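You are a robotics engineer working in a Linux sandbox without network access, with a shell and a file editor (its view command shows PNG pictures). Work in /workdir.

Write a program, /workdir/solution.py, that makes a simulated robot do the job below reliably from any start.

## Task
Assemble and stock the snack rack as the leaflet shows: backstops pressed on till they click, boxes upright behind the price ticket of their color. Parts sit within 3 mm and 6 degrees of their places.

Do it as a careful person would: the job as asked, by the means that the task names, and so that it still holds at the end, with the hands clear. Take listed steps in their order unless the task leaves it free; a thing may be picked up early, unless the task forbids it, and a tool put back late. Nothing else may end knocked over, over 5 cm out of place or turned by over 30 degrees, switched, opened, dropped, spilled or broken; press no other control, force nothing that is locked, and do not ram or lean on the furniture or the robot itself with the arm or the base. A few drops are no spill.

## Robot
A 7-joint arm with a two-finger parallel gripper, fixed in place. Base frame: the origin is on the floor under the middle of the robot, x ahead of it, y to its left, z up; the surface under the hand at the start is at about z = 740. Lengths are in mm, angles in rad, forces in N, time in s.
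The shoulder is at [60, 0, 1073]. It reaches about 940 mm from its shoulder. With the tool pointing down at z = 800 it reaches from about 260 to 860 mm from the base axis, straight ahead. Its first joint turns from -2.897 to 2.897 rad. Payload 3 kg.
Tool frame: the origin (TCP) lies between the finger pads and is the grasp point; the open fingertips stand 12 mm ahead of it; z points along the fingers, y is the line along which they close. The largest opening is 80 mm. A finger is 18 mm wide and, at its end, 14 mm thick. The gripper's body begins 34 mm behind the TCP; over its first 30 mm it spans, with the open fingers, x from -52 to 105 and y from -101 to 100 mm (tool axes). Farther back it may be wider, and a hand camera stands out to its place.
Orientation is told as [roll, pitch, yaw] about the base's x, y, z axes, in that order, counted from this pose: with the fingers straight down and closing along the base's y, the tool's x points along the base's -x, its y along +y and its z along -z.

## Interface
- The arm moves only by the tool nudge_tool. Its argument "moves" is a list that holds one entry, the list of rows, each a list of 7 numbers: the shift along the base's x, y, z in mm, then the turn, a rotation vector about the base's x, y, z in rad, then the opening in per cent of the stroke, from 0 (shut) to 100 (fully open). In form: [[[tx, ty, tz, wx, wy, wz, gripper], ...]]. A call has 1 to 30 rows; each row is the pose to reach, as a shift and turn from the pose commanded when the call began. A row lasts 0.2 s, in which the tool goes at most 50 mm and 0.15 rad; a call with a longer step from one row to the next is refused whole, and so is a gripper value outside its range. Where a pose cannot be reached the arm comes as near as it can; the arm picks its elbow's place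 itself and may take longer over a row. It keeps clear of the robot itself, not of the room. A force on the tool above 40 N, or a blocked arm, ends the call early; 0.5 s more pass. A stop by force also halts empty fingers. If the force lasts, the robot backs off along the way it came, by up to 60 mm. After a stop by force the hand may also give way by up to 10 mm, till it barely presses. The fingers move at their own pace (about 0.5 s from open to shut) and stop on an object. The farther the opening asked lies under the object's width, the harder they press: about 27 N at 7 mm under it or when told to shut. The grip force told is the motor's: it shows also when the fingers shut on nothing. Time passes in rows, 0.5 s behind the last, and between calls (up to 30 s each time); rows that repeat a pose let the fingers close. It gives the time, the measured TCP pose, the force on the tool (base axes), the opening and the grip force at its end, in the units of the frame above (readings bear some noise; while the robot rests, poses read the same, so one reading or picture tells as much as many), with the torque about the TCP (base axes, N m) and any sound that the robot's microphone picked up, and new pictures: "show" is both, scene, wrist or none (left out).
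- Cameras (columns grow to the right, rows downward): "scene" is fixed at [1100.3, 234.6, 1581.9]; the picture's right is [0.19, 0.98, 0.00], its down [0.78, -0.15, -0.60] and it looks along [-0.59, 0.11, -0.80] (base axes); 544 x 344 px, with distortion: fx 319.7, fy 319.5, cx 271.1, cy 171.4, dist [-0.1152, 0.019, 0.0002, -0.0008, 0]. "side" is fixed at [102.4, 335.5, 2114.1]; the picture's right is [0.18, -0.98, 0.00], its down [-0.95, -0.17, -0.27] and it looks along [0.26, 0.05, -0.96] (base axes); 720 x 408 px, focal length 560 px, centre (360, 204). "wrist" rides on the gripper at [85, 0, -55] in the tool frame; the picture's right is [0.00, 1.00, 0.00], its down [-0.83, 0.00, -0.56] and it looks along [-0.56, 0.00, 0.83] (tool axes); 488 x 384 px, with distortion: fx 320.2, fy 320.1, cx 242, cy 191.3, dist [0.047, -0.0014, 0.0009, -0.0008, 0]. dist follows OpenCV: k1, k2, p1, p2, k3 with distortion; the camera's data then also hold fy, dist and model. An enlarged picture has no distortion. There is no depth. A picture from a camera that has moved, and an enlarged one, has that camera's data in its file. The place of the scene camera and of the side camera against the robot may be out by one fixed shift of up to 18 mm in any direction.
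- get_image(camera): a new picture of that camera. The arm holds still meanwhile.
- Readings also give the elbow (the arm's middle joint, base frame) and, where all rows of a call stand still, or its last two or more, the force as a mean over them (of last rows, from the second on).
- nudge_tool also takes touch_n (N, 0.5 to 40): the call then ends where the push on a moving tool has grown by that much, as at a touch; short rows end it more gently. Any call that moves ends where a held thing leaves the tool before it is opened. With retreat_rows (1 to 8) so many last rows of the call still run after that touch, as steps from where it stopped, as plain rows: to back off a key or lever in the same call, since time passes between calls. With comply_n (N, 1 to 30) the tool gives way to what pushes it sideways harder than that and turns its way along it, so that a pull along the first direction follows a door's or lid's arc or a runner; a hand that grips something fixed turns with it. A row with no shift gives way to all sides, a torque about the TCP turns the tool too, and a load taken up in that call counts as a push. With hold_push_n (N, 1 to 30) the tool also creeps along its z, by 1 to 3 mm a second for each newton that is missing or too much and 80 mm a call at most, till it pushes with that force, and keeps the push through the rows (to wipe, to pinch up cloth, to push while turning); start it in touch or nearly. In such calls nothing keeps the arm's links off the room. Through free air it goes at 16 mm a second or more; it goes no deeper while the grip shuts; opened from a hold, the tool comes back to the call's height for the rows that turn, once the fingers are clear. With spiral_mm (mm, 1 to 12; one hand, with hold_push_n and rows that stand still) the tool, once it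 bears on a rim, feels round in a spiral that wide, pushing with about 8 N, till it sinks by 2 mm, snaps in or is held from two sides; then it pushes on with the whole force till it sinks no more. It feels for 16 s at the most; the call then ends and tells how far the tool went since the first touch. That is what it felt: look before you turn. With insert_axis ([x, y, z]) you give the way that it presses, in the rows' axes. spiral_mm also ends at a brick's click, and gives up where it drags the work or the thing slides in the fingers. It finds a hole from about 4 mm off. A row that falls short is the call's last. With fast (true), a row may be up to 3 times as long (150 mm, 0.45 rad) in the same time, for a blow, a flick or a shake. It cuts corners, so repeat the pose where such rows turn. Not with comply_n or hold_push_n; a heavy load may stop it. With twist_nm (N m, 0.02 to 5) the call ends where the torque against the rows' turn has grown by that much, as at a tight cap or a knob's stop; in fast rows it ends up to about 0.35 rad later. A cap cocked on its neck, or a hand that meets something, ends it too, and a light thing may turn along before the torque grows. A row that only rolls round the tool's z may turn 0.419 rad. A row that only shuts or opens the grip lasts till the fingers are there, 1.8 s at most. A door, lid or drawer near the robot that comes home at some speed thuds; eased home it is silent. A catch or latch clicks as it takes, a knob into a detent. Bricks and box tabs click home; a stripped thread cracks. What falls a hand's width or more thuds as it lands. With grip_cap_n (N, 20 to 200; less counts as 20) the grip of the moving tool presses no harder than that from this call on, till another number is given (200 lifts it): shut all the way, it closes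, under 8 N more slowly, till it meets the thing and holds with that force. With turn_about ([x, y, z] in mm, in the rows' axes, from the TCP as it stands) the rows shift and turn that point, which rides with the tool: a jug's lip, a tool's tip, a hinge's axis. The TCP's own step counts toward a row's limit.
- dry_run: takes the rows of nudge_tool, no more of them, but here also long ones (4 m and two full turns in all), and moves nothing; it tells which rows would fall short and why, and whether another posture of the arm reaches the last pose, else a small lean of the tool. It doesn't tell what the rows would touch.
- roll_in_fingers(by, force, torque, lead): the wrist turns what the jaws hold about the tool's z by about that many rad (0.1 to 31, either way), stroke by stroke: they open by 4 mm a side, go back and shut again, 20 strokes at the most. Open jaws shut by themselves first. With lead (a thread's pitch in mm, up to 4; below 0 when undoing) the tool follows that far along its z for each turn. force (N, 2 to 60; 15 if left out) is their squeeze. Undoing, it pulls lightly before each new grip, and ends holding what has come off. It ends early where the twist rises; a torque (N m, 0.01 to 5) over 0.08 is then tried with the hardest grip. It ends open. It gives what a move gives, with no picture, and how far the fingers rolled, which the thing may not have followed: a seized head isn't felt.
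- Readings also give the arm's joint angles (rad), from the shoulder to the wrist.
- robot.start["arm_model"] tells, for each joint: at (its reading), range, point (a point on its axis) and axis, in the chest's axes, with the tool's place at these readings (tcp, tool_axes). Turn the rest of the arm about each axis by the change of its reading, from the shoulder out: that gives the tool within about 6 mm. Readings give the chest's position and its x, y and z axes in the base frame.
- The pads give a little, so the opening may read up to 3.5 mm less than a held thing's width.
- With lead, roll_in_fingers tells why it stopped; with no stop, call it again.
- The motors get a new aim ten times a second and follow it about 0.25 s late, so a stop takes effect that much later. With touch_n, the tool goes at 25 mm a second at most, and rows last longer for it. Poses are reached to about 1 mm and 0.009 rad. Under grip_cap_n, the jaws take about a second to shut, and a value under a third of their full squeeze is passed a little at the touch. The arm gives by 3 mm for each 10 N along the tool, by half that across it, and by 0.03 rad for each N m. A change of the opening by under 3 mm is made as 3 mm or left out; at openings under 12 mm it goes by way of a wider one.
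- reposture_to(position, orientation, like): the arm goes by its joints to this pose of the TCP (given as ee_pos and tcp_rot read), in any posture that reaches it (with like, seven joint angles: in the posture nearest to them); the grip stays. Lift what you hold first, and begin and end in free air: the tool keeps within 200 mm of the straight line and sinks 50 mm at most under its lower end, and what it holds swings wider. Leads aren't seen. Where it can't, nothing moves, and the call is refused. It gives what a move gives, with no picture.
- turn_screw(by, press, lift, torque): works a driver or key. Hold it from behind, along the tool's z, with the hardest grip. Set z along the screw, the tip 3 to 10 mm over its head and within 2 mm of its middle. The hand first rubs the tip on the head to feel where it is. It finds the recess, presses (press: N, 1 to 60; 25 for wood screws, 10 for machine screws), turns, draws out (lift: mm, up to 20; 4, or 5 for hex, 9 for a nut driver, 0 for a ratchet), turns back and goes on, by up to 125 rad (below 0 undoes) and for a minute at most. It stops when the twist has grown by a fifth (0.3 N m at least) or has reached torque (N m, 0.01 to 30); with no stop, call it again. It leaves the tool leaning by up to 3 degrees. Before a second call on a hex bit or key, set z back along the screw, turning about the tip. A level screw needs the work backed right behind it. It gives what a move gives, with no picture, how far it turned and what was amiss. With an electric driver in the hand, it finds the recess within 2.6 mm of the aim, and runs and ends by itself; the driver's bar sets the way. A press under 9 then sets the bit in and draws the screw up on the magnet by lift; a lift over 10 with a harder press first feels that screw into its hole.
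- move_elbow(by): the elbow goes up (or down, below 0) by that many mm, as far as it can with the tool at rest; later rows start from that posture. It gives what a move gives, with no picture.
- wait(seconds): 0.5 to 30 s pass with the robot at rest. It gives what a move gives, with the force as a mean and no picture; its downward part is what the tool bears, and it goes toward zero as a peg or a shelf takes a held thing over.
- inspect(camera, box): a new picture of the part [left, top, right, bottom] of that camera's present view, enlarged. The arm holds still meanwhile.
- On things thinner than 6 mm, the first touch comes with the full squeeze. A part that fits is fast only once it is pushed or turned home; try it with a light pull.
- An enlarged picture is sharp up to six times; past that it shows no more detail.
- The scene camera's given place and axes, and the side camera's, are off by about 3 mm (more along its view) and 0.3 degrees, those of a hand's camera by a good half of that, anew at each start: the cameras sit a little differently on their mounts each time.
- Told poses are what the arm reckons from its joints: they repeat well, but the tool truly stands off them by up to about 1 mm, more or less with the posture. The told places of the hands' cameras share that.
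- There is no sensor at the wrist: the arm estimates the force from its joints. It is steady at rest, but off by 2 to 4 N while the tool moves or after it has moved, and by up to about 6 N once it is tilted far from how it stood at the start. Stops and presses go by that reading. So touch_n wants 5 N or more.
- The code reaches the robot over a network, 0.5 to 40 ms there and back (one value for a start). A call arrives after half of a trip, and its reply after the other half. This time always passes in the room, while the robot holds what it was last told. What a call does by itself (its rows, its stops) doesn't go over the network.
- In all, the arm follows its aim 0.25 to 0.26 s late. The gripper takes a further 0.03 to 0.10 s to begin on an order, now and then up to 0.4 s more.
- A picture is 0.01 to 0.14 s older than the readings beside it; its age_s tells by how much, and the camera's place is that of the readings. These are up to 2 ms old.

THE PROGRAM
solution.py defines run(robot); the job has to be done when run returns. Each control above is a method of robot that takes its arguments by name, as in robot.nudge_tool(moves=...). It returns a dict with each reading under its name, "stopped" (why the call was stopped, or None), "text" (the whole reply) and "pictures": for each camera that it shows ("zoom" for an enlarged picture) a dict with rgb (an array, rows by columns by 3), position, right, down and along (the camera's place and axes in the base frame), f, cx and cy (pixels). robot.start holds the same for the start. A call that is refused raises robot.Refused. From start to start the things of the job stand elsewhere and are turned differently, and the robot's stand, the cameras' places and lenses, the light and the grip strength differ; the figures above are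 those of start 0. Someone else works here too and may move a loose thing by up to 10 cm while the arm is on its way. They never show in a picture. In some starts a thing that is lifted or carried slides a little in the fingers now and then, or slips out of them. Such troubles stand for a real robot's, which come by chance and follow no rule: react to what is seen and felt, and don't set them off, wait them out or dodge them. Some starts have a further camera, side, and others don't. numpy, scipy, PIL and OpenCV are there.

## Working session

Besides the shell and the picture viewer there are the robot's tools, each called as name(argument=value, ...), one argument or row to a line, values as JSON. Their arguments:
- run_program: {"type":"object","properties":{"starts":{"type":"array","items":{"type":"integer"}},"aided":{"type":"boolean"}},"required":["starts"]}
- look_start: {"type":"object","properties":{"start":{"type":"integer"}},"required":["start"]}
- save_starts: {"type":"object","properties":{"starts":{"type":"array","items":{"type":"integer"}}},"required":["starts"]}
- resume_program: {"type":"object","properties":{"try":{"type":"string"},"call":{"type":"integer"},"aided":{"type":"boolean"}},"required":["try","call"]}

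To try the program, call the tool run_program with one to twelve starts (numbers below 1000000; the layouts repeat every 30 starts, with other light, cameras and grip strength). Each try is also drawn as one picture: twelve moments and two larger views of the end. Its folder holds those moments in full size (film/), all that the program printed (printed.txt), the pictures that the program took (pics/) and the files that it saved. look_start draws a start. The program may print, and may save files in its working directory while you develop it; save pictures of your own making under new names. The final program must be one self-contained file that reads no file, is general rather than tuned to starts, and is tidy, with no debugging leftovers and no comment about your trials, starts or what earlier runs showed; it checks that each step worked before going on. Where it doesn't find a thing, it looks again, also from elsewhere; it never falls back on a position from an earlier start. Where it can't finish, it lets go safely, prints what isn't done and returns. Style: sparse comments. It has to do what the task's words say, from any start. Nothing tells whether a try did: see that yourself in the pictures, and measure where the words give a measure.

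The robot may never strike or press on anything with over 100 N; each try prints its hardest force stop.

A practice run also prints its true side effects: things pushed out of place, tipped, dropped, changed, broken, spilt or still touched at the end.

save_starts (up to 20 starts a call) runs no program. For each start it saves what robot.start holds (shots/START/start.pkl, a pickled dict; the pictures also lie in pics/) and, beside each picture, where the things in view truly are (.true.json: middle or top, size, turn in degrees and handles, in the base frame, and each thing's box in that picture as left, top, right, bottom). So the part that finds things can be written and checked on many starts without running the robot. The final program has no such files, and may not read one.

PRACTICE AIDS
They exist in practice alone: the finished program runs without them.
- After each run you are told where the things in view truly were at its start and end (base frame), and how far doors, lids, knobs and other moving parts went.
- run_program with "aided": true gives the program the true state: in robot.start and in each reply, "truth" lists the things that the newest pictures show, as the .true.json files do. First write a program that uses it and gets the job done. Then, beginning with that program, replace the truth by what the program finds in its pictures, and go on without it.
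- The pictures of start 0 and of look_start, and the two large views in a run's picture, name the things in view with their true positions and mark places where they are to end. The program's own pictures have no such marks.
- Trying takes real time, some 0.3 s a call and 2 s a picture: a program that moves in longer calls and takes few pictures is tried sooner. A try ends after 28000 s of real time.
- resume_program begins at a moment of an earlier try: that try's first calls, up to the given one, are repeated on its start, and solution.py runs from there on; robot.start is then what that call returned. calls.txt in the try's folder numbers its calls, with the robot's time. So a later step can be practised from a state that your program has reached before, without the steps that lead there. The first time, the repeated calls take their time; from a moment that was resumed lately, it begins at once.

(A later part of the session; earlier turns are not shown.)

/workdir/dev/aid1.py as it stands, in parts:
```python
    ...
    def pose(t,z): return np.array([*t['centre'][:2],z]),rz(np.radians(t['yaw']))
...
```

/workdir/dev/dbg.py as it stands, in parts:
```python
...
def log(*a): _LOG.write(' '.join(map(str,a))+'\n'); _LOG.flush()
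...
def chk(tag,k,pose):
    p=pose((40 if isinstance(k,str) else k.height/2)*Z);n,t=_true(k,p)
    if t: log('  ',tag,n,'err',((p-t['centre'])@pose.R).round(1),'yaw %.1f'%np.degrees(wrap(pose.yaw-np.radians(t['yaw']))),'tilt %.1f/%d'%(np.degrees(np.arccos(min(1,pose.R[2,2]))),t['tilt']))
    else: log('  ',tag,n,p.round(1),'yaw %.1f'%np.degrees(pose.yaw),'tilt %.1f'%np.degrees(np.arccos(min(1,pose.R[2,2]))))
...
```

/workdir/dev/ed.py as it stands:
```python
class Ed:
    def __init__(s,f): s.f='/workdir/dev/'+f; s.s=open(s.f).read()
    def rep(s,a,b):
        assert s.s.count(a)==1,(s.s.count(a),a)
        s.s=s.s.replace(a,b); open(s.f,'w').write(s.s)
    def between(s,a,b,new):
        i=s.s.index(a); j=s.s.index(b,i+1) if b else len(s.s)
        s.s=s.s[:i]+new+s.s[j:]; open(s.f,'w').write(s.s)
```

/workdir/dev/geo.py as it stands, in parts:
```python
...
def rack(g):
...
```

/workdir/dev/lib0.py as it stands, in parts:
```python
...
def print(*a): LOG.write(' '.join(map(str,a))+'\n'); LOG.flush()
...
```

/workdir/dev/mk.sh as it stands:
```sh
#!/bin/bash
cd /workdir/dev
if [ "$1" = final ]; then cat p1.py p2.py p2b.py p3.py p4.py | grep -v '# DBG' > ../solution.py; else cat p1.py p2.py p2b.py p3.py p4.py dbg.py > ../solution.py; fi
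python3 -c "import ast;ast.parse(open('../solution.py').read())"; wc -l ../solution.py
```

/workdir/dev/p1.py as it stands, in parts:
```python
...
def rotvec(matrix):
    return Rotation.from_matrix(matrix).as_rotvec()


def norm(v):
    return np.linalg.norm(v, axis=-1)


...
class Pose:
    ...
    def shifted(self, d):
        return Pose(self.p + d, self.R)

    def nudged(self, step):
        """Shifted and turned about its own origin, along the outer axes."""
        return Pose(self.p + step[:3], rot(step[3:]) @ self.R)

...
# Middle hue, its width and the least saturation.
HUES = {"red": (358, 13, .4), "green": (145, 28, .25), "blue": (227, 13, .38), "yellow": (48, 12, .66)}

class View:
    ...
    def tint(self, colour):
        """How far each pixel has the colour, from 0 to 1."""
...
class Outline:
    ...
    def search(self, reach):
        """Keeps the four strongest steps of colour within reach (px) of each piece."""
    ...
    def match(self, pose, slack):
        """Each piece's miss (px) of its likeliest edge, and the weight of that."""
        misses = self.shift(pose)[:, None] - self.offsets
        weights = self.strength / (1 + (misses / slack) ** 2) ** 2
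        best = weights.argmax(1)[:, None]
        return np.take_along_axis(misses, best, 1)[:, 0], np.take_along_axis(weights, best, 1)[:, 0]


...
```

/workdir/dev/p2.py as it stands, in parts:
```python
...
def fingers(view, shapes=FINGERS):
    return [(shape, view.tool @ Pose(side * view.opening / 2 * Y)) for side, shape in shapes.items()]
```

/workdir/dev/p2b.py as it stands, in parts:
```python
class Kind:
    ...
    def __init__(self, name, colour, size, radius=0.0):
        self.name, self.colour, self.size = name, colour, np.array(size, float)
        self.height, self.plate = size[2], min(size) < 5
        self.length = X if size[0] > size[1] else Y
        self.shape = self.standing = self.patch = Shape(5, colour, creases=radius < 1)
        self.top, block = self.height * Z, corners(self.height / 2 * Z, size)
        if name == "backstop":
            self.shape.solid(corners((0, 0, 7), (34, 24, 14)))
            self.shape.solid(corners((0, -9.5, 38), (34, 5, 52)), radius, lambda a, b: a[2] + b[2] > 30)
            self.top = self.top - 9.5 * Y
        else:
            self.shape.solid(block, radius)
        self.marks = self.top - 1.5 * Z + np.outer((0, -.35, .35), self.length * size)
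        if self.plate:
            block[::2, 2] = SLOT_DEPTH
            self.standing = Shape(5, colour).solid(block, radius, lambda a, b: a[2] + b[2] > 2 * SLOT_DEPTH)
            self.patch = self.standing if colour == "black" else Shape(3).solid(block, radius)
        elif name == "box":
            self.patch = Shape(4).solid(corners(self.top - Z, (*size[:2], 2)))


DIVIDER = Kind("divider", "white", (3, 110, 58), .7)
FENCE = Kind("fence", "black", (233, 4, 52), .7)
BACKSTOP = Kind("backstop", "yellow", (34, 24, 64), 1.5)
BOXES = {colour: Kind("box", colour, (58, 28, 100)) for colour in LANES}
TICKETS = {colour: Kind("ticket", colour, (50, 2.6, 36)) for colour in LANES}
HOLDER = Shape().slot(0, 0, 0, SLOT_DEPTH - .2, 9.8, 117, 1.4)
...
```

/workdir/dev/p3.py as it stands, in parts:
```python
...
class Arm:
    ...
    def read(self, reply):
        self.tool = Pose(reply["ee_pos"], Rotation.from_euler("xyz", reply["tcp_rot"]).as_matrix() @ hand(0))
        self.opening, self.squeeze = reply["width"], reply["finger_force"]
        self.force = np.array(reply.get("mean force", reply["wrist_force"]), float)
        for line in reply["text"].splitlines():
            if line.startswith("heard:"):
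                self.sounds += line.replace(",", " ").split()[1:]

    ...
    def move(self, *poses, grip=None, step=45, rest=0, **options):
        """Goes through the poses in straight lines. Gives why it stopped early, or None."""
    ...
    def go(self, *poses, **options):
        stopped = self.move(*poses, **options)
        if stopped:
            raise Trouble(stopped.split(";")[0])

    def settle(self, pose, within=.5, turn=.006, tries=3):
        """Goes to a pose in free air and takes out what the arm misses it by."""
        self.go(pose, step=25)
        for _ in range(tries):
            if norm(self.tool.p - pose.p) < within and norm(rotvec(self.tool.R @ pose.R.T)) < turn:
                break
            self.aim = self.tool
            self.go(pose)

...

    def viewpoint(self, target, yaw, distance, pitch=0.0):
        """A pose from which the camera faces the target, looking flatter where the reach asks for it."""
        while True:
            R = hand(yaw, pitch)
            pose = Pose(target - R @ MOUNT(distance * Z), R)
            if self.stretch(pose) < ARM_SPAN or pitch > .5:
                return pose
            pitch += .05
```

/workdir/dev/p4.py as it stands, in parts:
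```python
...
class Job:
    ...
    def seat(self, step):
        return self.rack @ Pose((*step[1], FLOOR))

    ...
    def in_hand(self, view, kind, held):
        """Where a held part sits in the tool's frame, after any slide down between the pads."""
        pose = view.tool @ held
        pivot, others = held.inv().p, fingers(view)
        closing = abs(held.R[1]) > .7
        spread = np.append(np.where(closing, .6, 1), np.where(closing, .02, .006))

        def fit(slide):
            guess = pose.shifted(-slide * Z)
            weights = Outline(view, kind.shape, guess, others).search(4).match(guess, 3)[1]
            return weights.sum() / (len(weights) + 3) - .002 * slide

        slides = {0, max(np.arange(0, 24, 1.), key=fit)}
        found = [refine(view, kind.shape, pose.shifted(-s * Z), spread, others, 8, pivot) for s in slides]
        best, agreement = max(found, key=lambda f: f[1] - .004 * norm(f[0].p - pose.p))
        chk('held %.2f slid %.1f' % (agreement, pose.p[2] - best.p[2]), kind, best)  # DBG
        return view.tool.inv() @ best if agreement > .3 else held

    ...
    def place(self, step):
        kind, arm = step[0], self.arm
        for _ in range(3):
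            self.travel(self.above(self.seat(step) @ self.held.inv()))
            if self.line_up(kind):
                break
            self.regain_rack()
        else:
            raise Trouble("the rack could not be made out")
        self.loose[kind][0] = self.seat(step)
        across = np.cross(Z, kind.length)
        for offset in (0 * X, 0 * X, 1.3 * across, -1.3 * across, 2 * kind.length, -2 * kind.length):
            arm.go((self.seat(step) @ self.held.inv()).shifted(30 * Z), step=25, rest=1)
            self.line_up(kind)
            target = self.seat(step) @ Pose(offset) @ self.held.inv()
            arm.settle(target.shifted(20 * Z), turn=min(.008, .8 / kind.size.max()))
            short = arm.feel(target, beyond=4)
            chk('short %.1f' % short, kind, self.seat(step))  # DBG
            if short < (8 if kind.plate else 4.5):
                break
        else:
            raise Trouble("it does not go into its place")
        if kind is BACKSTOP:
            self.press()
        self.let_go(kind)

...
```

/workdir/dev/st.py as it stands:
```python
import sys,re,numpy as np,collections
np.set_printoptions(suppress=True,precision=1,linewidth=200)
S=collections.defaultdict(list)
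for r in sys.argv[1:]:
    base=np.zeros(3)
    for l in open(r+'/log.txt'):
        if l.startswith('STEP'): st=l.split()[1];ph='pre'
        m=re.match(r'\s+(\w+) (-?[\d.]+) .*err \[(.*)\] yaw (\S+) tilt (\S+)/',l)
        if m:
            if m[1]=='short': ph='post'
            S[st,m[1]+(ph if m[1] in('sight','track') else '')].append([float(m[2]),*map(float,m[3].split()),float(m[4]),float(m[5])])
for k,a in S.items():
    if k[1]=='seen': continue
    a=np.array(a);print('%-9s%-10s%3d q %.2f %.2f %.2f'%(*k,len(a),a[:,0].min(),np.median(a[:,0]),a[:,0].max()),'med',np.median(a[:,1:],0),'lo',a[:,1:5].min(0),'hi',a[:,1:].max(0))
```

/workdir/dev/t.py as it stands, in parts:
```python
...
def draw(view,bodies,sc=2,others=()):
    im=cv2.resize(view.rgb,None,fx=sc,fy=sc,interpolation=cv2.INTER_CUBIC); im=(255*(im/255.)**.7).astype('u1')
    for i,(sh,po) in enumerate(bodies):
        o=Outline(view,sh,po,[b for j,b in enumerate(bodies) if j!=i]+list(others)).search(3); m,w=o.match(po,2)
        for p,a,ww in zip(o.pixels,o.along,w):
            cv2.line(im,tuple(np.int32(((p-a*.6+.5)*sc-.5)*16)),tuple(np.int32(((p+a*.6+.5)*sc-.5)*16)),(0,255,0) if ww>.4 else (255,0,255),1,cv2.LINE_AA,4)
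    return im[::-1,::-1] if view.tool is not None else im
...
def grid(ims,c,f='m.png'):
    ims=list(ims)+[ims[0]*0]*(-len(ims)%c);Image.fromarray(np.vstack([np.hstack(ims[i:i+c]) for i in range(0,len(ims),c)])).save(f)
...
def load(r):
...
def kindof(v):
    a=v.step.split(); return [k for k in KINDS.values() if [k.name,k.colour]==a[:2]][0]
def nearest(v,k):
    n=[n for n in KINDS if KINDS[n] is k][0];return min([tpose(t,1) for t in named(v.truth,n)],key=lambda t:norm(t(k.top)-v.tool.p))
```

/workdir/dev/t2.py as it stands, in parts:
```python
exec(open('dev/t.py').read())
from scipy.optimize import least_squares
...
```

```bash
cd /workdir; python3 - <<'E'
exec(open('/workdir/dev/ed.py').read())
e=Ed('p1.py')
e.rep('"green": (145, 28, .25), "blue": (227, 13, .38)','"green": (125, 50, .25), "blue": (234, 20, .38)')
e=Ed('p2b.py')
e.rep('(34, 24, 14)','(size[0], 23.6, 14)');e.rep('(34, 5, 52)','(size[0], 5, 52)')
e.rep('(3, 110, 58)','(3.1, 110, 58)');e.rep('(233, 4, 52)','(232.5, 3.8, 52)');e.rep('(34, 24, 64)','(33.5, 24, 64)')
e.rep('(58, 28, 100)','(56.7, 27.2, 99.6)');e.rep('(50, 2.6, 36)','(49.4, 2.6, 35.8)')
e=Ed('p3.py')
e.between('    def settle(','    def viewpoint(','''    def settle(self, pose, within=.7, turn=.008):
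        """Goes to a pose in free air and takes out what the arm misses it by."""
        self.go(pose, step=25)
        for _ in range(3):
            miss = np.append(self.tool.p - pose.p, rotvec(self.tool.R @ pose.R.T))
            if norm(miss[:2]) < within and abs(miss[5]) < turn and norm(miss[3:5]) < .01:
                break
            self.aim = pose.nudged(.65 * miss)
            self.go(pose)

    def feel(self, pose, beyond=0, force=9):
        """Goes gently down to a pose, or beyond, till something holds the tool up. Gives how far over it it ends."""
        short = np.inf
        for limit in (force - 2, force, force, force, force):
            before, stopped = short, self.move(pose.shifted(-beyond * Z), step=5, touch_n=limit)
            short = self.tool.p[2] - pose.p[2]
            if not stopped or short < 2.5 or short > before - 1:
                break
        return short

''')
e=Ed('p4.py')
e.rep('''            chk('short %.1f' % short''','''            if kind.plate and 4 < short < 13.5:
                log('   mouth', short)  # DBG
                short = arm.feel(target, beyond=4, force=18)
            chk('short %.1f' % short''')
e.rep("np.where(closing, .02, .006))","np.where(closing, .02, (.006, .006, .02)))")
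E
bash dev/mk.sh
```

```text
963 ../solution.py
```

run_program(
  starts=[8,4,2,9],
  aided=true,
)

```text
start 8: the program ran to its end; ended at 414 s after 348 calls; force stops 0; side effects: none; picture: runs/010_start8/film.png
truly, at the start (base frame, mm): snack rack base middle [572.0, 453.0, 780.0], turned -50.0 degrees; front fence middle [849.0, 309.0, 770.0], turned -34.0 degrees; lane divider middle [693.0, 257.0, 773.0], turned -34.0 degrees; lane divider middle [739.0, 226.0, 773.0], turned -34.0 degrees; red price ticket middle [835.0, 173.0, 762.0], turned -34.0 degrees; green price ticket middle [869.0, 223.0, 762.0], turned -34.0 degrees; blue price ticket middle [802.0, 123.0, 762.0], turned -34.0 degrees; box of raisins middle [430.0, 742.0, 794.0], turned -49.0 degrees; box of raisins middle [429.0, 622.0, 794.0], turned -49.0 degrees; box of mints middle [489.0, 674.0, 794.0], turned -49.0 degrees; box of mints middle [310.0, 757.0, 794.0], turned -49.0 degrees; box of almonds middle [370.0, 810.0, 794.0], turned -49.0 degrees; box of almonds middle [370.0, 689.0, 794.0], turned -49.0 degrees; backstop middle [248.0, 700.0, 776.0], turned -49.0 degrees; backstop middle [306.0, 633.0, 776.0], turned -49.0 degrees; backstop middle [364.0, 567.0, 776.0], turned -49.0 degrees
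truly, at the end (base frame, mm): snack rack base middle [573.0, 453.0, 780.0], turned -50.0 degrees; front fence middle [539.0, 424.0, 778.0], turned -50.0 degrees; lane divider middle [560.0, 496.0, 781.0], turned -50.0 degrees; lane divider middle [612.0, 436.0, 788.0], turned -50.0 degrees; red price ticket middle [465.0, 467.0, 770.0], turned -50.0 degrees; green price ticket middle [517.0, 406.0, 770.0], turned -50.0 degrees; blue price ticket middle [568.0, 345.0, 770.0], turned -50.0 degrees; box of raisins middle [506.0, 501.0, 802.0], turned -50.0 degrees; box of raisins middle [538.0, 528.0, 802.0], turned -50.0 degrees; box of mints middle [559.0, 445.0, 802.0], turned -51.0 degrees; box of mints middle [586.0, 472.0, 802.0], turned -49.0 degrees; box of almonds middle [609.0, 379.0, 802.0], turned -50.0 degrees; box of almonds middle [641.0, 406.0, 802.0], turned -50.0 degrees; backstop middle [565.0, 551.0, 784.0], turned -50.0 degrees; backstop middle [616.0, 489.0, 784.0], turned -50.0 degrees; backstop middle [668.0, 428.0, 784.0], turned -50.0 degrees

start 4: the program ran to its end; ended at 405 s after 357 calls; force stops 1, the hardest at 40 N; side effects: none; picture: runs/010_start4/film.png
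truly, at the start (base frame, mm): snack rack base middle [525.0, 402.0, 780.0], turned -37.0 degrees; front fence middle [813.0, 229.0, 770.0], turned -49.0 degrees; lane divider middle [649.0, 218.0, 773.0], turned -49.0 degrees; lane divider middle [685.0, 177.0, 773.0], turned -49.0 degrees; red price ticket middle [765.0, 101.0, 762.0], turned -49.0 degrees; green price ticket middle [810.0, 140.0, 762.0], turned -49.0 degrees; blue price ticket middle [720.0, 61.0, 762.0], turned -49.0 degrees; box of raisins middle [337.0, 664.0, 794.0], turned -45.0 degrees; box of raisins middle [344.0, 544.0, 794.0], turned -45.0 degrees; box of mints middle [400.0, 600.0, 794.0], turned -45.0 degrees; box of mints middle [217.0, 672.0, 794.0], turned -45.0 degrees; box of almonds middle [273.0, 728.0, 794.0], turned -45.0 degrees; box of almonds middle [280.0, 608.0, 794.0], turned -45.0 degrees; backstop middle [158.0, 610.0, 776.0], turned -45.0 degrees; backstop middle [220.0, 548.0, 776.0], turned -45.0 degrees; backstop middle [282.0, 485.0, 776.0], turned -45.0 degrees
truly, at the end (base frame, mm): snack rack base middle [525.0, 405.0, 780.0], turned -37.0 degrees; front fence middle [497.0, 370.0, 778.0], turned -37.0 degrees; lane divider middle [509.0, 454.0, 789.0], turned -37.0 degrees; lane divider middle [568.0, 395.0, 781.0], turned -37.0 degrees; red price ticket middle [766.0, 101.0, 762.0], turned -49.0 degrees; green price ticket middle [811.0, 141.0, 762.0], turned -49.0 degrees; blue price ticket middle [721.0, 62.0, 762.0], turned -49.0 degrees; box of raisins middle [449.0, 437.0, 802.0], turned -38.0 degrees; box of raisins middle [476.0, 471.0, 802.0], turned -38.0 degrees; box of mints middle [510.0, 391.0, 802.0], turned -37.0 degrees; box of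 mints middle [539.0, 424.0, 802.0], turned -38.0 degrees; box of almonds middle [577.0, 340.0, 802.0], turned -37.0 degrees; box of almonds middle [602.0, 374.0, 802.0], turned -37.0 degrees; backstop middle [495.0, 499.0, 785.0], turned -37.0 degrees; backstop middle [559.0, 450.0, 784.0], turned -37.0 degrees; backstop middle [623.0, 402.0, 784.0], turned -38.0 degrees
stopped: it stands off its place 11

start 2: the program ran to its end; ended at 409 s after 370 calls; force stops 1, the hardest at 40 N; side effects: none; picture: runs/010_start2/film.png
truly, at the start (base frame, mm): snack rack base middle [545.0, 272.0, 780.0], turned -43.0 degrees; front fence middle [852.0, 127.0, 770.0], turned -52.0 degrees; lane divider middle [688.0, 127.0, 773.0], turned -52.0 degrees; lane divider middle [721.0, 83.0, 773.0], turned -52.0 degrees; red price ticket middle [796.0, 2.0, 762.0], turned -52.0 degrees; green price ticket middle [844.0, 39.0, 762.0], turned -52.0 degrees; blue price ticket middle [749.0, -35.0, 762.0], turned -52.0 degrees; box of raisins middle [393.0, 566.0, 794.0], turned -48.0 degrees; box of raisins middle [393.0, 446.0, 794.0], turned -48.0 degrees; box of mints middle [453.0, 499.0, 794.0], turned -48.0 degrees; box of mints middle [274.0, 580.0, 794.0], turned -48.0 degrees; box of almonds middle [333.0, 633.0, 794.0], turned -48.0 degrees; box of almonds middle [334.0, 513.0, 794.0], turned -48.0 degrees; backstop middle [212.0, 522.0, 776.0], turned -48.0 degrees; backstop middle [270.0, 456.0, 776.0], turned -48.0 degrees; backstop middle [329.0, 391.0, 776.0], turned -48.0 degrees
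truly, at the end (base frame, mm): snack rack base middle [545.0, 273.0, 780.0], turned -43.0 degrees; front fence middle [515.0, 240.0, 778.0], turned -43.0 degrees; lane divider middle [528.0, 313.0, 781.0], turned -43.0 degrees; lane divider middle [588.0, 258.0, 781.0], turned -43.0 degrees; red price ticket middle [779.0, -17.0, 762.0], turned -53.0 degrees; green price ticket middle [826.0, 19.0, 762.0], turned -53.0 degrees; blue price ticket middle [731.0, -54.0, 762.0], turned -53.0 degrees; box of raisins middle [472.0, 311.0, 802.0], turned -44.0 degrees; box of raisins middle [502.0, 344.0, 802.0], turned -43.0 degrees; box of mints middle [530.0, 261.0, 802.0], turned -43.0 degrees; box of mints middle [561.0, 291.0, 802.0], turned -42.0 degrees; box of almonds middle [591.0, 202.0, 802.0], turned -43.0 degrees; box of almonds middle [619.0, 234.0, 802.0], turned -42.0 degrees; backstop middle [525.0, 369.0, 784.0], turned -43.0 degrees; backstop middle [584.0, 314.0, 784.0], turned -42.0 degrees; backstop middle [643.0, 260.0, 784.0], turned -43.0 degrees
stopped: it stands off its place 11

start 9: the program ran to its end; ended at 407 s after 340 calls; force stops 0; side effects: none; picture: runs/010_start9/film.png
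truly, at the start (base frame, mm): snack rack base middle [773.0, -63.0, 780.0], turned -91.0 degrees; front fence middle [818.0, -404.0, 770.0], turned -93.0 degrees; lane divider middle [694.0, -297.0, 773.0], turned -93.0 degrees; lane divider middle [691.0, -352.0, 773.0], turned -93.0 degrees; red price ticket middle [695.0, -462.0, 762.0], turned -93.0 degrees; green price ticket middle [755.0, -465.0, 762.0], turned -93.0 degrees; blue price ticket middle [635.0, -459.0, 762.0], turned -93.0 degrees; box of raisins middle [851.0, 234.0, 794.0], turned -88.0 degrees; box of raisins middle [774.0, 141.0, 794.0], turned -88.0 degrees; box of mints middle [854.0, 144.0, 794.0], turned -88.0 degrees; box of mints middle [767.0, 320.0, 794.0], turned -88.0 degrees; box of almonds middle [847.0, 324.0, 794.0], turned -88.0 degrees; box of almonds middle [771.0, 230.0, 794.0], turned -88.0 degrees; backstop middle [682.0, 315.0, 776.0], turned -88.0 degrees; backstop middle [686.0, 227.0, 776.0], turned -88.0 degrees; backstop middle [689.0, 139.0, 776.0], turned -88.0 degrees
truly, at the end (base frame, mm): snack rack base middle [774.0, -63.0, 780.0], turned -91.0 degrees; front fence middle [729.0, -63.0, 778.0], turned -91.0 degrees; lane divider middle [793.0, -24.0, 781.0], turned -91.0 degrees; lane divider middle [791.0, -104.0, 781.0], turned -91.0 degrees; red price ticket middle [702.0, 18.0, 770.0], turned -91.0 degrees; green price ticket middle [701.0, -62.0, 770.0], turned -91.0 degrees; blue price ticket middle [699.0, -142.0, 770.0], turned -92.0 degrees; box of raisins middle [757.0, 17.0, 802.0], turned -92.0 degrees; box of raisins middle [798.0, 16.0, 802.0], turned -91.0 degrees; box of mints middle [759.0, -57.0, 802.0], turned -93.0 degrees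; box of mints middle [797.0, -61.0, 802.0], turned -91.0 degrees; box of almonds middle [752.0, -143.0, 802.0], turned -91.0 degrees; box of almonds middle [795.0, -144.0, 802.0], turned -91.0 degrees; backstop middle [832.0, 15.0, 784.0], turned -91.0 degrees; backstop middle [831.0, -65.0, 784.0], turned -91.0 degrees; backstop middle [829.0, -145.0, 784.0], turned -91.0 degrees
```

```bash
cd /workdir; ls runs/010_start8; cat > dev/mv.py <<'E'
import sys,pickle,re,numpy as np
for d in sys.argv[1:]:
    tr=pickle.load(open(d+'/tr.pkl','rb'));print('==',d);L={};st='';TR={}
    for l in open(d+'/log.txt'):
        if l.startswith('STEP'): st=l[5:].strip()
        m=re.match(r'\s+#(\d+) ',l)
        if m: n=int(m[1]);L[n]=(st,re.sub(r'\s+',' ',re.sub(r'\[\d+\.\d, -?\d+\.\d, (\d+\.\d)\] F',r'z\1 F',l)).split('t=')[-1][:105])
        if l.startswith('TROUB'): TR[n]=l.strip()
    prev=None
    for e in tr:
        T=e['truth'];b=[t for t in T if 'base' in t['name']][0];a=np.radians(b['yaw']);R=np.array([[np.cos(a),-np.sin(a),0],[np.sin(a),np.cos(a),0],[0,0,1]])
        for t in T if prev else []:
            c=[u for u in prev['truth'] if u['name']==t['name']]
            if len(c)<sum(u['name']==t['name'] for u in T): continue
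            u=min(c,key=lambda u:np.linalg.norm(np.subtract(u['centre'],t['centre'])));dd=np.subtract(t['centre'],u['centre'])
            inhand=min(np.linalg.norm(np.subtract(u['centre'],prev['p'])[:2]),np.linalg.norm(np.subtract(t['centre'],e['p'])[:2]))<23 and 'base' not in t['name']
            if np.linalg.norm(dd)>1.9 and not inhand and np.linalg.norm(np.subtract(t['centre'],b['centre']))<140: print(e['n'],t['name'],(dd@R).round(),'|',*L[e['n']])
        for n in (e['n'],e['n']+1):
            if n in TR: print(n,TR.pop(n),L[n][0])
        prev=e
E
python3 dev/mv.py runs/010*
```

```text
cal.pkl
calls.txt
film
film.png
log.pkl
log.txt
pics
printed.txt
solution.py
tr.pkl
== runs/010_start2
74 lane divider [-3.  0.  0.] | backstop yellow (-80, 57) 92 3 [ 0. 0. 32.] g39.0 z829.1 F [0.1, 0.6, -0.9] w 38.9 0.1 
86 TROUBLE stopped in row 5: the held thing left the tool backstop yellow (0, 57)
93 TROUBLE the fingers met something beside it backstop yellow (0, 57)
100 TROUBLE the fingers met something beside it backstop yellow (0, 57)
152 lane divider [ 3. -0.  0.] | backstop yellow (80, 57) 178 3 [ 0. 0. 32.] g39.0 z830.0 F [-0.6, -1.2, -0.2] w 38.9 0.0 
215 box of mints [6. 2. 0.] | box red (-80, 23) 249 2 [0. 0. 0.] g61.5 z838.9 F [-1.1, -0.4, -0.2] w 61.3 0.0 
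233 box of mints [-4.  0.  0.] | box blue (80, 23) 269 2 [0. 0. 0.] g61.5 z839.7 F [0.4, -0.3, -0.8] w 61.3 0.1 
267 box of mints [ 4. -0.  0.] | box red (-80, -19.2) 307 2 [0. 0. 0.] g61.5 z839.0 F [0.5, -0.7, -0.2] w 61.3 0.1 
284 box of mints [-2.  1.  0.] | box blue (80, -19.2) 327 5 [ 0. 0. -24.] g55.0 {'touch_n': 7} z839.2 F [-0.8, -0.1, 0.3] w 57.2 11.2 ['stopped in row 5: the f
285 box of mints [-5. -1.  0.] | box blue (80, -19.2) 328 2 [0. 0. 0.] g61.5 z839.1 F [-0.8, -0.1, -0.7] w 61.3 0.1 
288 TROUBLE it stands off its place box blue (80, -19.2)
309 TROUBLE it stands off its place box blue (80, -19.2)
330 TROUBLE it stands off its place box blue (80, -19.2)
349 TROUBLE it stands off its place box blue (80, -19.2)
368 TROUBLE it stands off its place box blue (80, -19.2)
== runs/010_start4
33 TROUBLE it stands off its place divider white (-40, 17.7)
92 lane divider [2. 1. 0.] | backstop yellow (-80, 57) 110 5 [ 0. 0. -24.] g0.0 {'touch_n': 7} z804.2 F [0.0, 1.0, 0.0] w 33.9 29.1 ['stopped in row 5: the forc
103 snack rack base [-2.  2.  0.] | backstop yellow (-80, 57) 128 3 [ 0. 0. 32.] g39.0 z829.2 F [1.2, 0.0, -0.6] w 38.9 0.0 ['heard: pop'] 
103 lane divider [-4.  3.  0.] | backstop yellow (-80, 57) 128 3 [ 0. 0. 32.] g39.0 z829.2 F [1.2, 0.0, -0.6] w 38.9 0.0 ['heard: pop'] 
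103 lane divider [-0.  2.  0.] | backstop yellow (-80, 57) 128 3 [ 0. 0. 32.] g39.0 z829.2 F [1.2, 0.0, -0.6] w 38.9 0.0 ['heard: pop'] 
125 backstop [-2. -0.  0.] | backstop yellow (0, 57) 153 2 [0. 0. 0.] g39.0 z799.7 F [-1.1, 1.5, 0.7] w 39.1 0.3 ['stopped in row 1: the force on the tool pas
142 lane divider [-2. -0.  0.] | backstop yellow (80, 57) 172 5 [ 0. 0. -24.] g0.0 {'touch_n': 7} z801.7 F [-0.5, 1.1, 2.3] w 33.9 29.9 ['stopped in row 5: the for
146 lane divider [ 4. -1.  0.] | backstop yellow (80, 57) 176 4 [-0.6 -0.4 -3. ] g0.0 z801.3 F [-3.9, -1.0, 17.2] w 33.9 29.3 
152 lane divider [-4. -1.  0.] | backstop yellow (80, 57) 184 3 [ 0. 0. 32.] g39.0 z829.7 F [1.5, 2.8, -0.8] w 38.9 0.0 
152 lane divider [2. 0. 0.] | backstop yellow (80, 57) 184 3 [ 0. 0. 32.] g39.0 z829.7 F [1.5, 2.8, -0.8] w 38.9 0.0 
259 box of mints [3. 1. 0.] | box red (-80, -19.2) 307 2 [0. 0. 0.] g61.5 z838.7 F [0.5, 1.5, 0.6] w 61.2 0.0 
276 box of mints [-2. -0.  0.] | box blue (80, -19.2) 326 2 [0. 0. 0.] g61.5 z838.9 F [1.4, 1.1, 0.2] w 61.2 0.1 
279 TROUBLE it stands off its place box blue (80, -19.2)
285 box of mints [-3.  0.  0.] | box blue (80, -19.2) 335 7 [ 0. 0. -34.] g69.0 {'touch_n': 7} z839.3 F [0.8, 1.7, 1.6] w 69.3 0.1 
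298 TROUBLE it stands off its place box blue (80, -19.2)
317 TROUBLE it stands off its place box blue (80, -19.2)
336 TROUBLE it stands off its place box blue (80, -19.2)
355 TROUBLE it stands off its place box blue (80, -19.2)
== runs/010_start8
123 lane divider [-2. -1.  0.] | backstop yellow (80, 57) 147 5 [ 0. 0. -24.] g0.0 {'touch_n': 7} z805.8 F [0.5, -1.7, -0.4] w 33.9 28.2 ['stopped in row 5: the fo
129 lane divider [3. 0. 0.] | backstop yellow (80, 57) 154 4 [-0.4 -0.3 -3. ] g0.0 z801.4 F [-5.4, -5.5, 18.1] w 33.9 28.2 
134 lane divider [-3. -0.  0.] | backstop yellow (80, 57) 165 3 [ 0. 0. 32.] g39.0 z829.7 F [0.5, -0.9, 0.0] w 38.9 0.2 
187 TROUBLE stopped in row 4: the held thing left the tool box red (-80, 23)
222 box of mints [-7. -1.  0.] | box blue (80, 23) 267 2 [0. 0. 0.] g61.5 z840.7 F [1.3, -0.4, -0.1] w 61.3 0.0 
231 TROUBLE stopped in row 4: the held thing left the tool box green (0, -19.2)
266 box of mints [6. 1. 0.] | box red (-80, -19.2) 316 2 [0. 0. 0.] g61.5 z841.4 F [1.2, -0.6, -0.8] w 61.3 0.0 
283 box of mints [-2.  1.  0.] | box blue (80, -19.2) 335 5 [ 0. 0. -24.] g55.0 {'touch_n': 7} z843.4 F [1.2, -0.3, 0.2] w 57.4 9.6 ['stopped in row 5: the for
284 box of mints [-7.  2.  0.] | box blue (80, -19.2) 336 2 [0. 0. 0.] g61.5 z843.3 F [1.6, 0.2, -0.8] w 61.3 0.1 
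== runs/010_start9
57 TROUBLE stopped in row 4: the held thing left the tool backstop yellow (-80, 57)
80 lane divider [-2. -0.  0.] | backstop yellow (-80, 57) 101 2 [0. 0. 0.] g39.0 z800.9 F [0.5, -3.7, 2.1] w 38.4 0.0 
82 lane divider [-3. -0.  0.] | backstop yellow (-80, 57) 103 3 [ 0. 0. 32.] g39.0 z828.9 F [0.4, -1.2, -0.4] w 39.1 0.1 
106 lane divider [2. 0. 0.] | backstop yellow (0, 57) 131 2 [0. 0. 0.] g39.0 z800.4 F [1.3, -0.9, 0.5] w 39.1 0.1 
125 lane divider [3. 0. 0.] | backstop yellow (80, 57) 153 4 [ 0. 0. -3.] g0.0 z801.1 F [-1.7, 1.5, 5.3] w 33.8 24.2 
126 lane divider [-3. -0.  0.] | backstop yellow (80, 57) 154 4 [-0.3 0.1 -3. ] g0.0 z801.0 F [-2.4, 0.9, 9.4] w 33.8 23.8 
127 lane divider [2. 0. 0.] | backstop yellow (80, 57) 155 4 [-0.4 -0. -3. ] g0.0 z800.9 F [-5.1, 1.7, 14.6] w 33.8 23.9 
132 lane divider [-3. -0.  0.] | backstop yellow (80, 57) 162 2 [0. 0. 0.] g39.0 z800.3 F [0.0, 4.0, 1.0] w 38.4 0.2 
134 lane divider [2. 0. 0.] | backstop yellow (80, 57) 164 3 [ 0. 0. 32.] g39.0 z828.5 F [-0.1, 0.4, -1.0] w 39.1 0.1 
192 box of mints [6. 1. 0.] | box red (-80, 23) 235 2 [0. 0. 0.] g61.5 z838.4 F [1.6, 1.1, -1.1] w 61.6 0.0 
211 box of mints [-4. -0.  0.] | box blue (80, 23) 256 5 [ 0. 0. -24.] g55.0 {'touch_n': 7} z838.7 F [1.9, 0.0, 1.3] w 57.4 9.5 ['stopped in row 5: the forc
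212 box of mints [-5. -0.  0.] | box blue (80, 23) 257 2 [0. 0. 0.] g61.5 z838.6 F [1.7, -0.1, -0.2] w 61.6 0.0 
248 box of mints [6. 2. 0.] | box red (-80, -19.2) 298 2 [0. 0. 0.] g61.5 z840.0 F [1.5, -0.2, 1.0] w 61.6 0.0 
257 TROUBLE stopped in row 4: the held thing left the tool box blue (80, -19.2)
275 box of mints [-3. -0.  0.] | box blue (80, -19.2) 328 5 [ 0. 0. -24.] g55.0 {'touch_n': 7} z841.7 F [0.8, 0.1, 0.9] w 57.4 9.4 ['stopped in row 5: the forc
276 box of mints [-9.  3.  0.] | box blue (80, -19.2) 329 2 [0. 0. 0.] g61.5 z841.7 F [1.4, -0.6, -0.2] w 61.6 0.0 
```

```bash
cd /workdir; cat > dev/lg.sh <<'E'
#!/bin/bash
# lg.sh run from to
awk -v a="#$2" -v b="#$3" '$1==a{p=1} $1==b{exit} p' runs/$1/log.txt | sed -e 's/: the force on the tool changed.*//' -e 's/; the comm.*//' -e 's/  */ /g' -e "s/{'touch_n': \([0-9]*\)}/T\1/" -e 's/t=[0-9]* //' -e 's/, / /g'| cut -c1-150
E
bash dev/lg.sh 010_start2 83 106 | grep -v pic; echo; bash dev/lg.sh 010_start2 279 310 | grep -v '#'; echo; bash dev/lg.sh 010_start4 118 128;  bash dev/lg.sh 010_start4 26 34 | grep -v pic; python3 dev/st.py runs/010* | grep -v 'track\|short'
```

```text
 held 0.81 slid 0.0 backstop err [-0.4 1.1 -0.7] yaw -0.1 tilt 0.1/0
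 #84 14 [ 314. -142.3 84.5] g0.0 [577.5 309.4 921.4] F [-0.7 0.2 -0.9] w 34.0 29.6 
 held 0.83 slid -0.1 backstop err [-0.3 0.8 -1.1] yaw -0.7 tilt 0.4/0
 track 0.80 base err [-1.1 0.7 -0.5] yaw 0.3 tilt 0.0/0
 #86 5 [ 0.1 -0.2 -91.7] g0.0 [577.7 309.2 830.0] F [-1.3 0.3 0.1] w 0.0 21.2 ['stopped in row 5: the held thing left the tool
TROUBLE stopped in row 5: the held thing left the tool
 #87 2 [0. 0. 0.] g39.0 [577.6 309.3 830.0] F [-1.3 0.4 -0.7] w 38.9 0.0 
 #88 3 [ 0. 0. 32.] g39.0 [577.5 309.7 862.3] F [-1.0 -0.7 -1.5] w 38.9 0.0 
STEP backstop yellow (0 57)
 #89 6 [ -0.8 -1.1 -16.5] g50.0 [576.9 307.7 845.1] F [-0.7 0.1 -1.4] w 50.0 0.1 
 sight 0.95 backstop err [-0.2 1.7 -1.4] yaw -0.2 tilt 0.4/0
 #91 1 [ 0.9 0.3 -7.8] g50.0 [577.5 308.1 837.3] F [0.0 -0.1 -1.2] w 50.0 0.0 
 #92 8 [ 0. 0. -37.] g50.0 T7 [578.0 308.0 822.3] F [-0.4 -0.6 2.5] w 50.0 0.0 ['stopped in row 6
 #93 5 [ 0. 0. -21.7] g50.0 T9 [577.9 308.2 822.0] F [-1.3 -1.9 3.8] w 50.0 0.0 ['stopped in row 3
TROUBLE the fingers met something beside it
 #94 2 [0. 0. 0.] g50.0 [577.8 308.2 822.1] F [-0.9 -1.6 3.1] w 50.0 0.0 
 #95 3 [ 0. 0. 32.] g50.0 [576.8 308.0 853.2] F [-0.6 -0.2 0.2] w 50.0 0.1 
STEP backstop yellow (0 57)
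 #96 6 [ 0. 0. -8.4] g50.0 [577.8 308.6 845.8] F [-0.9 0.2 -0.3] w 50.0 0.1 
 sight 0.94 backstop err [-0.3 1.9 -1. ] yaw 0.4 tilt 0.4/0
 #98 1 [ 0.1 0.2 -7.6] g50.0 [577.6 308.6 837.9] F [-0.1 0.9 0.3] w 50.0 0.1 
 #99 8 [ 0. 0. -37.] g50.0 T7 [578.4 308.5 822.3] F [-1.6 -0.8 3.4] w 50.0 0.0 ['stopped in row 6
 #100 5 [ 0. 0. -21.2] g50.0 T9 [577.9 308.1 822.3] F [-2.7 -0.7 3.3] w 50.0 0.0 ['stopped in row 3
TROUBLE the fingers met something beside it
 #101 2 [0. 0. 0.] g50.0 [578.0 308.1 822.3] F [-2.2 -0.3 2.6] w 50.0 0.1 
 #102 3 [ 0. 0. 32.] g50.0 [577.8 308.7 853.5] F [-0.3 0.4 -0.8] w 50.0 0.2 
STEP backstop yellow (0 57)
 #103 6 [ 0. 0. -8.2] g50.0 [577.6 308.5 844.9] F [-0.1 0.1 -0.4] w 50.0 0.1 
 sight 0.94 backstop err [-0.4 1.7 -1.2] yaw 0.7 tilt 0.3/0
 #105 1 [-0.2 -0.1 -8.2] g50.0 [577.3 308.8 836.8] F [-0.7 0.5 -0.7] w 50.0 0.1 

 held 0.82 slid 0.6 almonds err [-0.5 1.7 -2. ] yaw 0.2 tilt 0.9/1
 track 0.62 base err [-0.3 0.4 -0.2] yaw 0.3 tilt 0.0/0
 held 0.82 slid -0.6 almonds err [-0.3 1.5 -1.5] yaw -0.5 tilt 1.1/0
 track 0.66 base err [-0.2 0.4 -0.4] yaw 0.4 tilt 0.0/0
 short -0.7 almonds err [-1.4 1.6 -0.6] yaw -0.6 tilt 0.0/1
 track 0.68 base err [ 0.2 0.7 -0.3] yaw 0.3 tilt 0.0/0
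 sight 0.86 almonds err [-0.2 1. -0.1] yaw -0.4 tilt 1.2/0
 miss [ 0.62 -3.25 0.43] 0.004
TROUBLE it stands off its place
STEP box blue (80 -19.2)
 sight 0.86 almonds err [-0.3 0.6 -0.1] yaw -0.7 tilt 0.9/0
 held 0.75 slid 1.1 almonds err [ 0.3 0.6 -0.9] yaw -0.1 tilt 0.6/0
 held 0.79 slid 0.6 almonds err [-0.4 1. -1.6] yaw -0.5 tilt 0.4/0
 track 0.66 base err [-0.3 0.2 -0.2] yaw 0.3 tilt 0.0/0
 held 0.81 slid -0.2 almonds err [-0.3 1.7 -1.2] yaw -0.7 tilt 0.8/0
 track 0.71 base err [-0.1 0.8 -0.3] yaw 0.3 tilt 0.0/0
 short -0.9 almonds err [ 0. 1.8 -0.5] yaw -0.7 tilt 0.0/1
 track 0.67 base err [-0.3 0.6 -0.4] yaw 0.4 tilt 0.0/0
 sight 0.84 almonds err [-0.5 0.4 -0.1] yaw -0.9 tilt 0.9/0
 miss [ 0.08 -2.71 0.49] -0.004
TROUBLE it stands off its place

 #118 5 [ 0. 0. -24.] g0.0 T7 [555.5 442.7 800.5] F [-0.9 0.6 1.2] w 33.9 29.1 ['stopped in row 5
 short 1.1 backstop err [-0.9 -0.1 -1.6] yaw 0.3 tilt 0.0/0
 #119 2 [0. 0. 0.] g0.0 [555.5 442.7 800.5] F [-0.2 1.0 0.6] w 33.9 29.1 
 #120 4 [ 0. 0. -3.] g0.0 [555.3 442.8 800.4] F [-2.0 -0.2 6.7] w 33.9 29.4 
 #121 4 [-0.2 -0.2 -3. ] g0.0 [555.2 442.8 800.3] F [-1.9 -1.7 11.5] w 33.9 29.2 
 #122 4 [-0.2 -0.4 -3. ] g0.0 [555.2 442.7 800.2] F [-2.7 -1.1 17.3] w 33.9 28.9 
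 #123 4 [-0.3 -0.3 -3. ] g0.0 [555.0 443.0 799.6] F [-3.9 -2.2 21.7] w 33.9 29.1 ['heard: snap']
 #124 3 [0.8 1.1 8.6] g0.0 [555.0 443.0 799.6] F [-0.1 0.5 7.6] w 33.9 28.8 
 #125 2 [0. 0. 0.] g39.0 [555.8 441.6 799.7] F [-1.1 1.5 0.7] w 39.1 0.3 ['stopped in row 1: the force on the tool passed its limit at 40 N (the ']
 #126 2 [0. 0. 0.] g39.0 [555.9 441.6 799.8] F [-1.8 1.9 -0.2] w 39.1 0.4 
 #127 3 [ 0. 0. 32.] g39.0 [556.4 441.5 831.6] F [-0.4 1.5 -1.8] w 38.9 0.2 
 #26 5 [ 0. 0. -24.] g0.0 T7 [503.9 440.3 803.8] F [-0.5 -1.7 1.0] w 2.9 28.9 ['stopped in row 4
 #27 4 [ 0. 0. -15.3] g0.0 T9 [503.9 440.0 803.1] F [-0.2 0.2 -0.4] w 2.9 29.5 ['stopped in row 3
 mouth 10.628063280768515
 #28 3 [ 0. 0. -14.6] g0.0 T16 [503.7 440.4 803.2] F [-0.4 -0.8 0.7] w 2.9 29.2 ['stopped in row 3
 #29 3 [ 0. 0. -14.7] g0.0 T18 [504.2 440.8 793.4] F [-2.1 -3.4 13.6] w 2.9 28.8 
 short 0.9 divider err [ 0.4 -0.5 -0.5] yaw -0.5 tilt 0.0/0
 #30 2 [0. 0. 0.] g16.0 [504.1 440.7 793.3] F [0.1 0.4 0.9] w 15.9 0.1 
 #31 3 [ 0. 0. 32.] g16.0 [503.7 441.0 820.0] F [0.1 2.0 -0.4] w 15.9 0.1 
 #32 3 [ 27.8 -21.3 32. ] g16.0 [531.6 419.2 852.1] F [0.7 1.8 -0.7] w 15.9 0.1 
 track 0.87 base err [ 0.3 0.1 -0.6] yaw -0.5 tilt 0.0/0
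 sight 0.57 divider err [ 1.5 -13.9 -0.9] yaw -0.6 tilt 0.1/3
 miss [ 2.25 -13.73 -0.26] -0.001
TROUBLE it stands off its place
divider  sightpre    9 q 0.49 0.55 0.63 med [-0.1  0.5 -0.6 -0.1  0.1] lo [-0.8 -9.4 -0.9 -0.7] hi [1.6 2.3 0.4 0.1 0.2]
divider  held       27 q 0.61 0.78 0.88 med [ 0.2  0.1  0.1 -0.2  0.4] lo [ -0.8 -10.2  -1.2  -0.8] hi [1.  2.  2.7 0.4 0.9]
divider  sightpost   9 q 0.49 0.57 0.64 med [-0.3 -0.8 -0.9  0.2  0.1] lo [ -2.8 -13.9  -8.7  -0.6] hi [1.5 1.1 0.  2.6 0.2]
backstop sightpre   16 q 0.92 0.94 0.96 med [-0.2  0.6 -0.9 -0.1  0.2] lo [-1.2 -0.4 -1.4 -1.2] hi [0.5 1.9 0.3 0.8 0.4]
backstop held       38 q 0.75 0.81 0.83 med [-0.1  0.3 -0.6  0.1  0.2] lo [-0.7 -0.7 -1.4 -0.7] hi [0.8 1.8 1.  0.6 0.4]
backstop sightpost  12 q 0.93 0.95 0.98 med [-0.2  0.4 -0.9  0.   0.2] lo [-1.1 -0.4 -1.2 -0.5] hi [0.4 1.5 0.6 0.6 0.3]
fence    sightpre    6 q 0.56 0.85 0.93 med [-0.4  0.8 -1.1  0.3  0.2] lo [-0.8 -0.6 -1.3  0. ] hi [13.3  1.   0.7  0.7  0.6]
fence    held       12 q 0.70 0.81 0.91 med [-0.4  0.  -1.4 -0.1  0.5] lo [-1.3 -0.8 -3.8 -0.4] hi [0.1 0.7 0.4 0.5 1.2]
fence    sightpost   4 q 0.58 0.61 0.62 med [ 0.3  0.1 -0.6 -0.2  0.1] lo [-0.1 -0.1 -0.9 -0.5] hi [ 1.2  0.2 -0.1  0.3  0.1]
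box      sightpre   35 q 0.82 0.91 1.02 med [-0.2  0.3 -0.5  0.   0.4] lo [-1.2 -0.7 -1.3 -0.7] hi [0.7 0.9 0.8 2.3 1.2]
box      held       96 q 0.63 0.83 0.93 med [ 0.   0.9 -1.2  0.   0.4] lo [-0.9 -0.2 -2.2 -0.7] hi [0.8 2.1 0.8 1.2 1.7]
box      sightpost  32 q 0.71 0.86 1.00 med [-0.1  0.4 -0.4  0.   0.5] lo [-1.  -0.4 -1.6 -1.1] hi [0.8 1.6 0.4 0.6 1.3]
ticket   sightpre    6 q 0.98 1.00 1.04 med [0.3 0.2 0.1 0.1 0.1] lo [-0.2  0.  -0.5 -0.3] hi [0.7 0.5 0.8 0.5 0.2]
ticket   held       18 q 0.68 0.73 0.79 med [ 0.   0.5 -0.2  0.2  0.5] lo [-0.6 -0.1 -1.1 -0.3] hi [0.4 1.5 0.6 0.9 1.3]
ticket   sightpost   6 q 0.92 0.96 1.02 med [ 0.  -0.3  0.7 -0.3  0.1] lo [-0.8 -1.5  0.3 -0.6] hi [0.2 0.7 1.1 0.5 0.2]
```

```bash
cd /workdir
cat > dev/t3.py <<'E'
exec(open('dev/t.py').read())
import re
ims=[];A=[]
for r in sorted(glob.glob('runs/010*')):
    V,B=load(r)
    for v in V:
        if v.step.startswith(('div','fence')) and 'sight' in v.tag:
            e=np.array(re.search(r'sight.*?\[(.*?)\]',v.tag)[1].split(),float);A.append((norm(e[:2]),r,v))
A.sort(key=lambda a:-a[0])
for e,r,v in A[:4]:
    k=kindof(v);print(r,v.tag[-120:]);ims+=[cv2.resize(i,None,fx=.75,fy=.75,interpolation=cv2.INTER_AREA) for i in (draw(v,[(k.standing,nearest(v,k))],1,fingers(v)),np.repeat(np.uint8(v.tint(k.colour)*255)[::-1,::-1,None],3,2))]
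grid(ims,4)
E
python3 dev/t3.py
```

```text
runs/010_start4 vider err [  1.5 -13.9  -0.9] yaw -0.6 tilt 0.1/3 | miss [  2.25 -13.73  -0.26] -0.001 | TROUBLE it stands off its place
runs/010_start2 sight 0.56 fence err [13.3  0.9 -1. ] yaw 0.7 tilt 0.6/0
runs/010_start4 8 -0.7] yaw 0.4 tilt 0.0/0 | sight 0.50 divider err [-2.8 -9.4 -8.7] yaw 2.5 tilt 0.2/8 | miss [-2.75  1.41 -0.06] 0.055
runs/010_start4 sight 0.55 divider err [ 1.6 -9.4 -0.6] yaw -0.7 tilt 0.2/3
```

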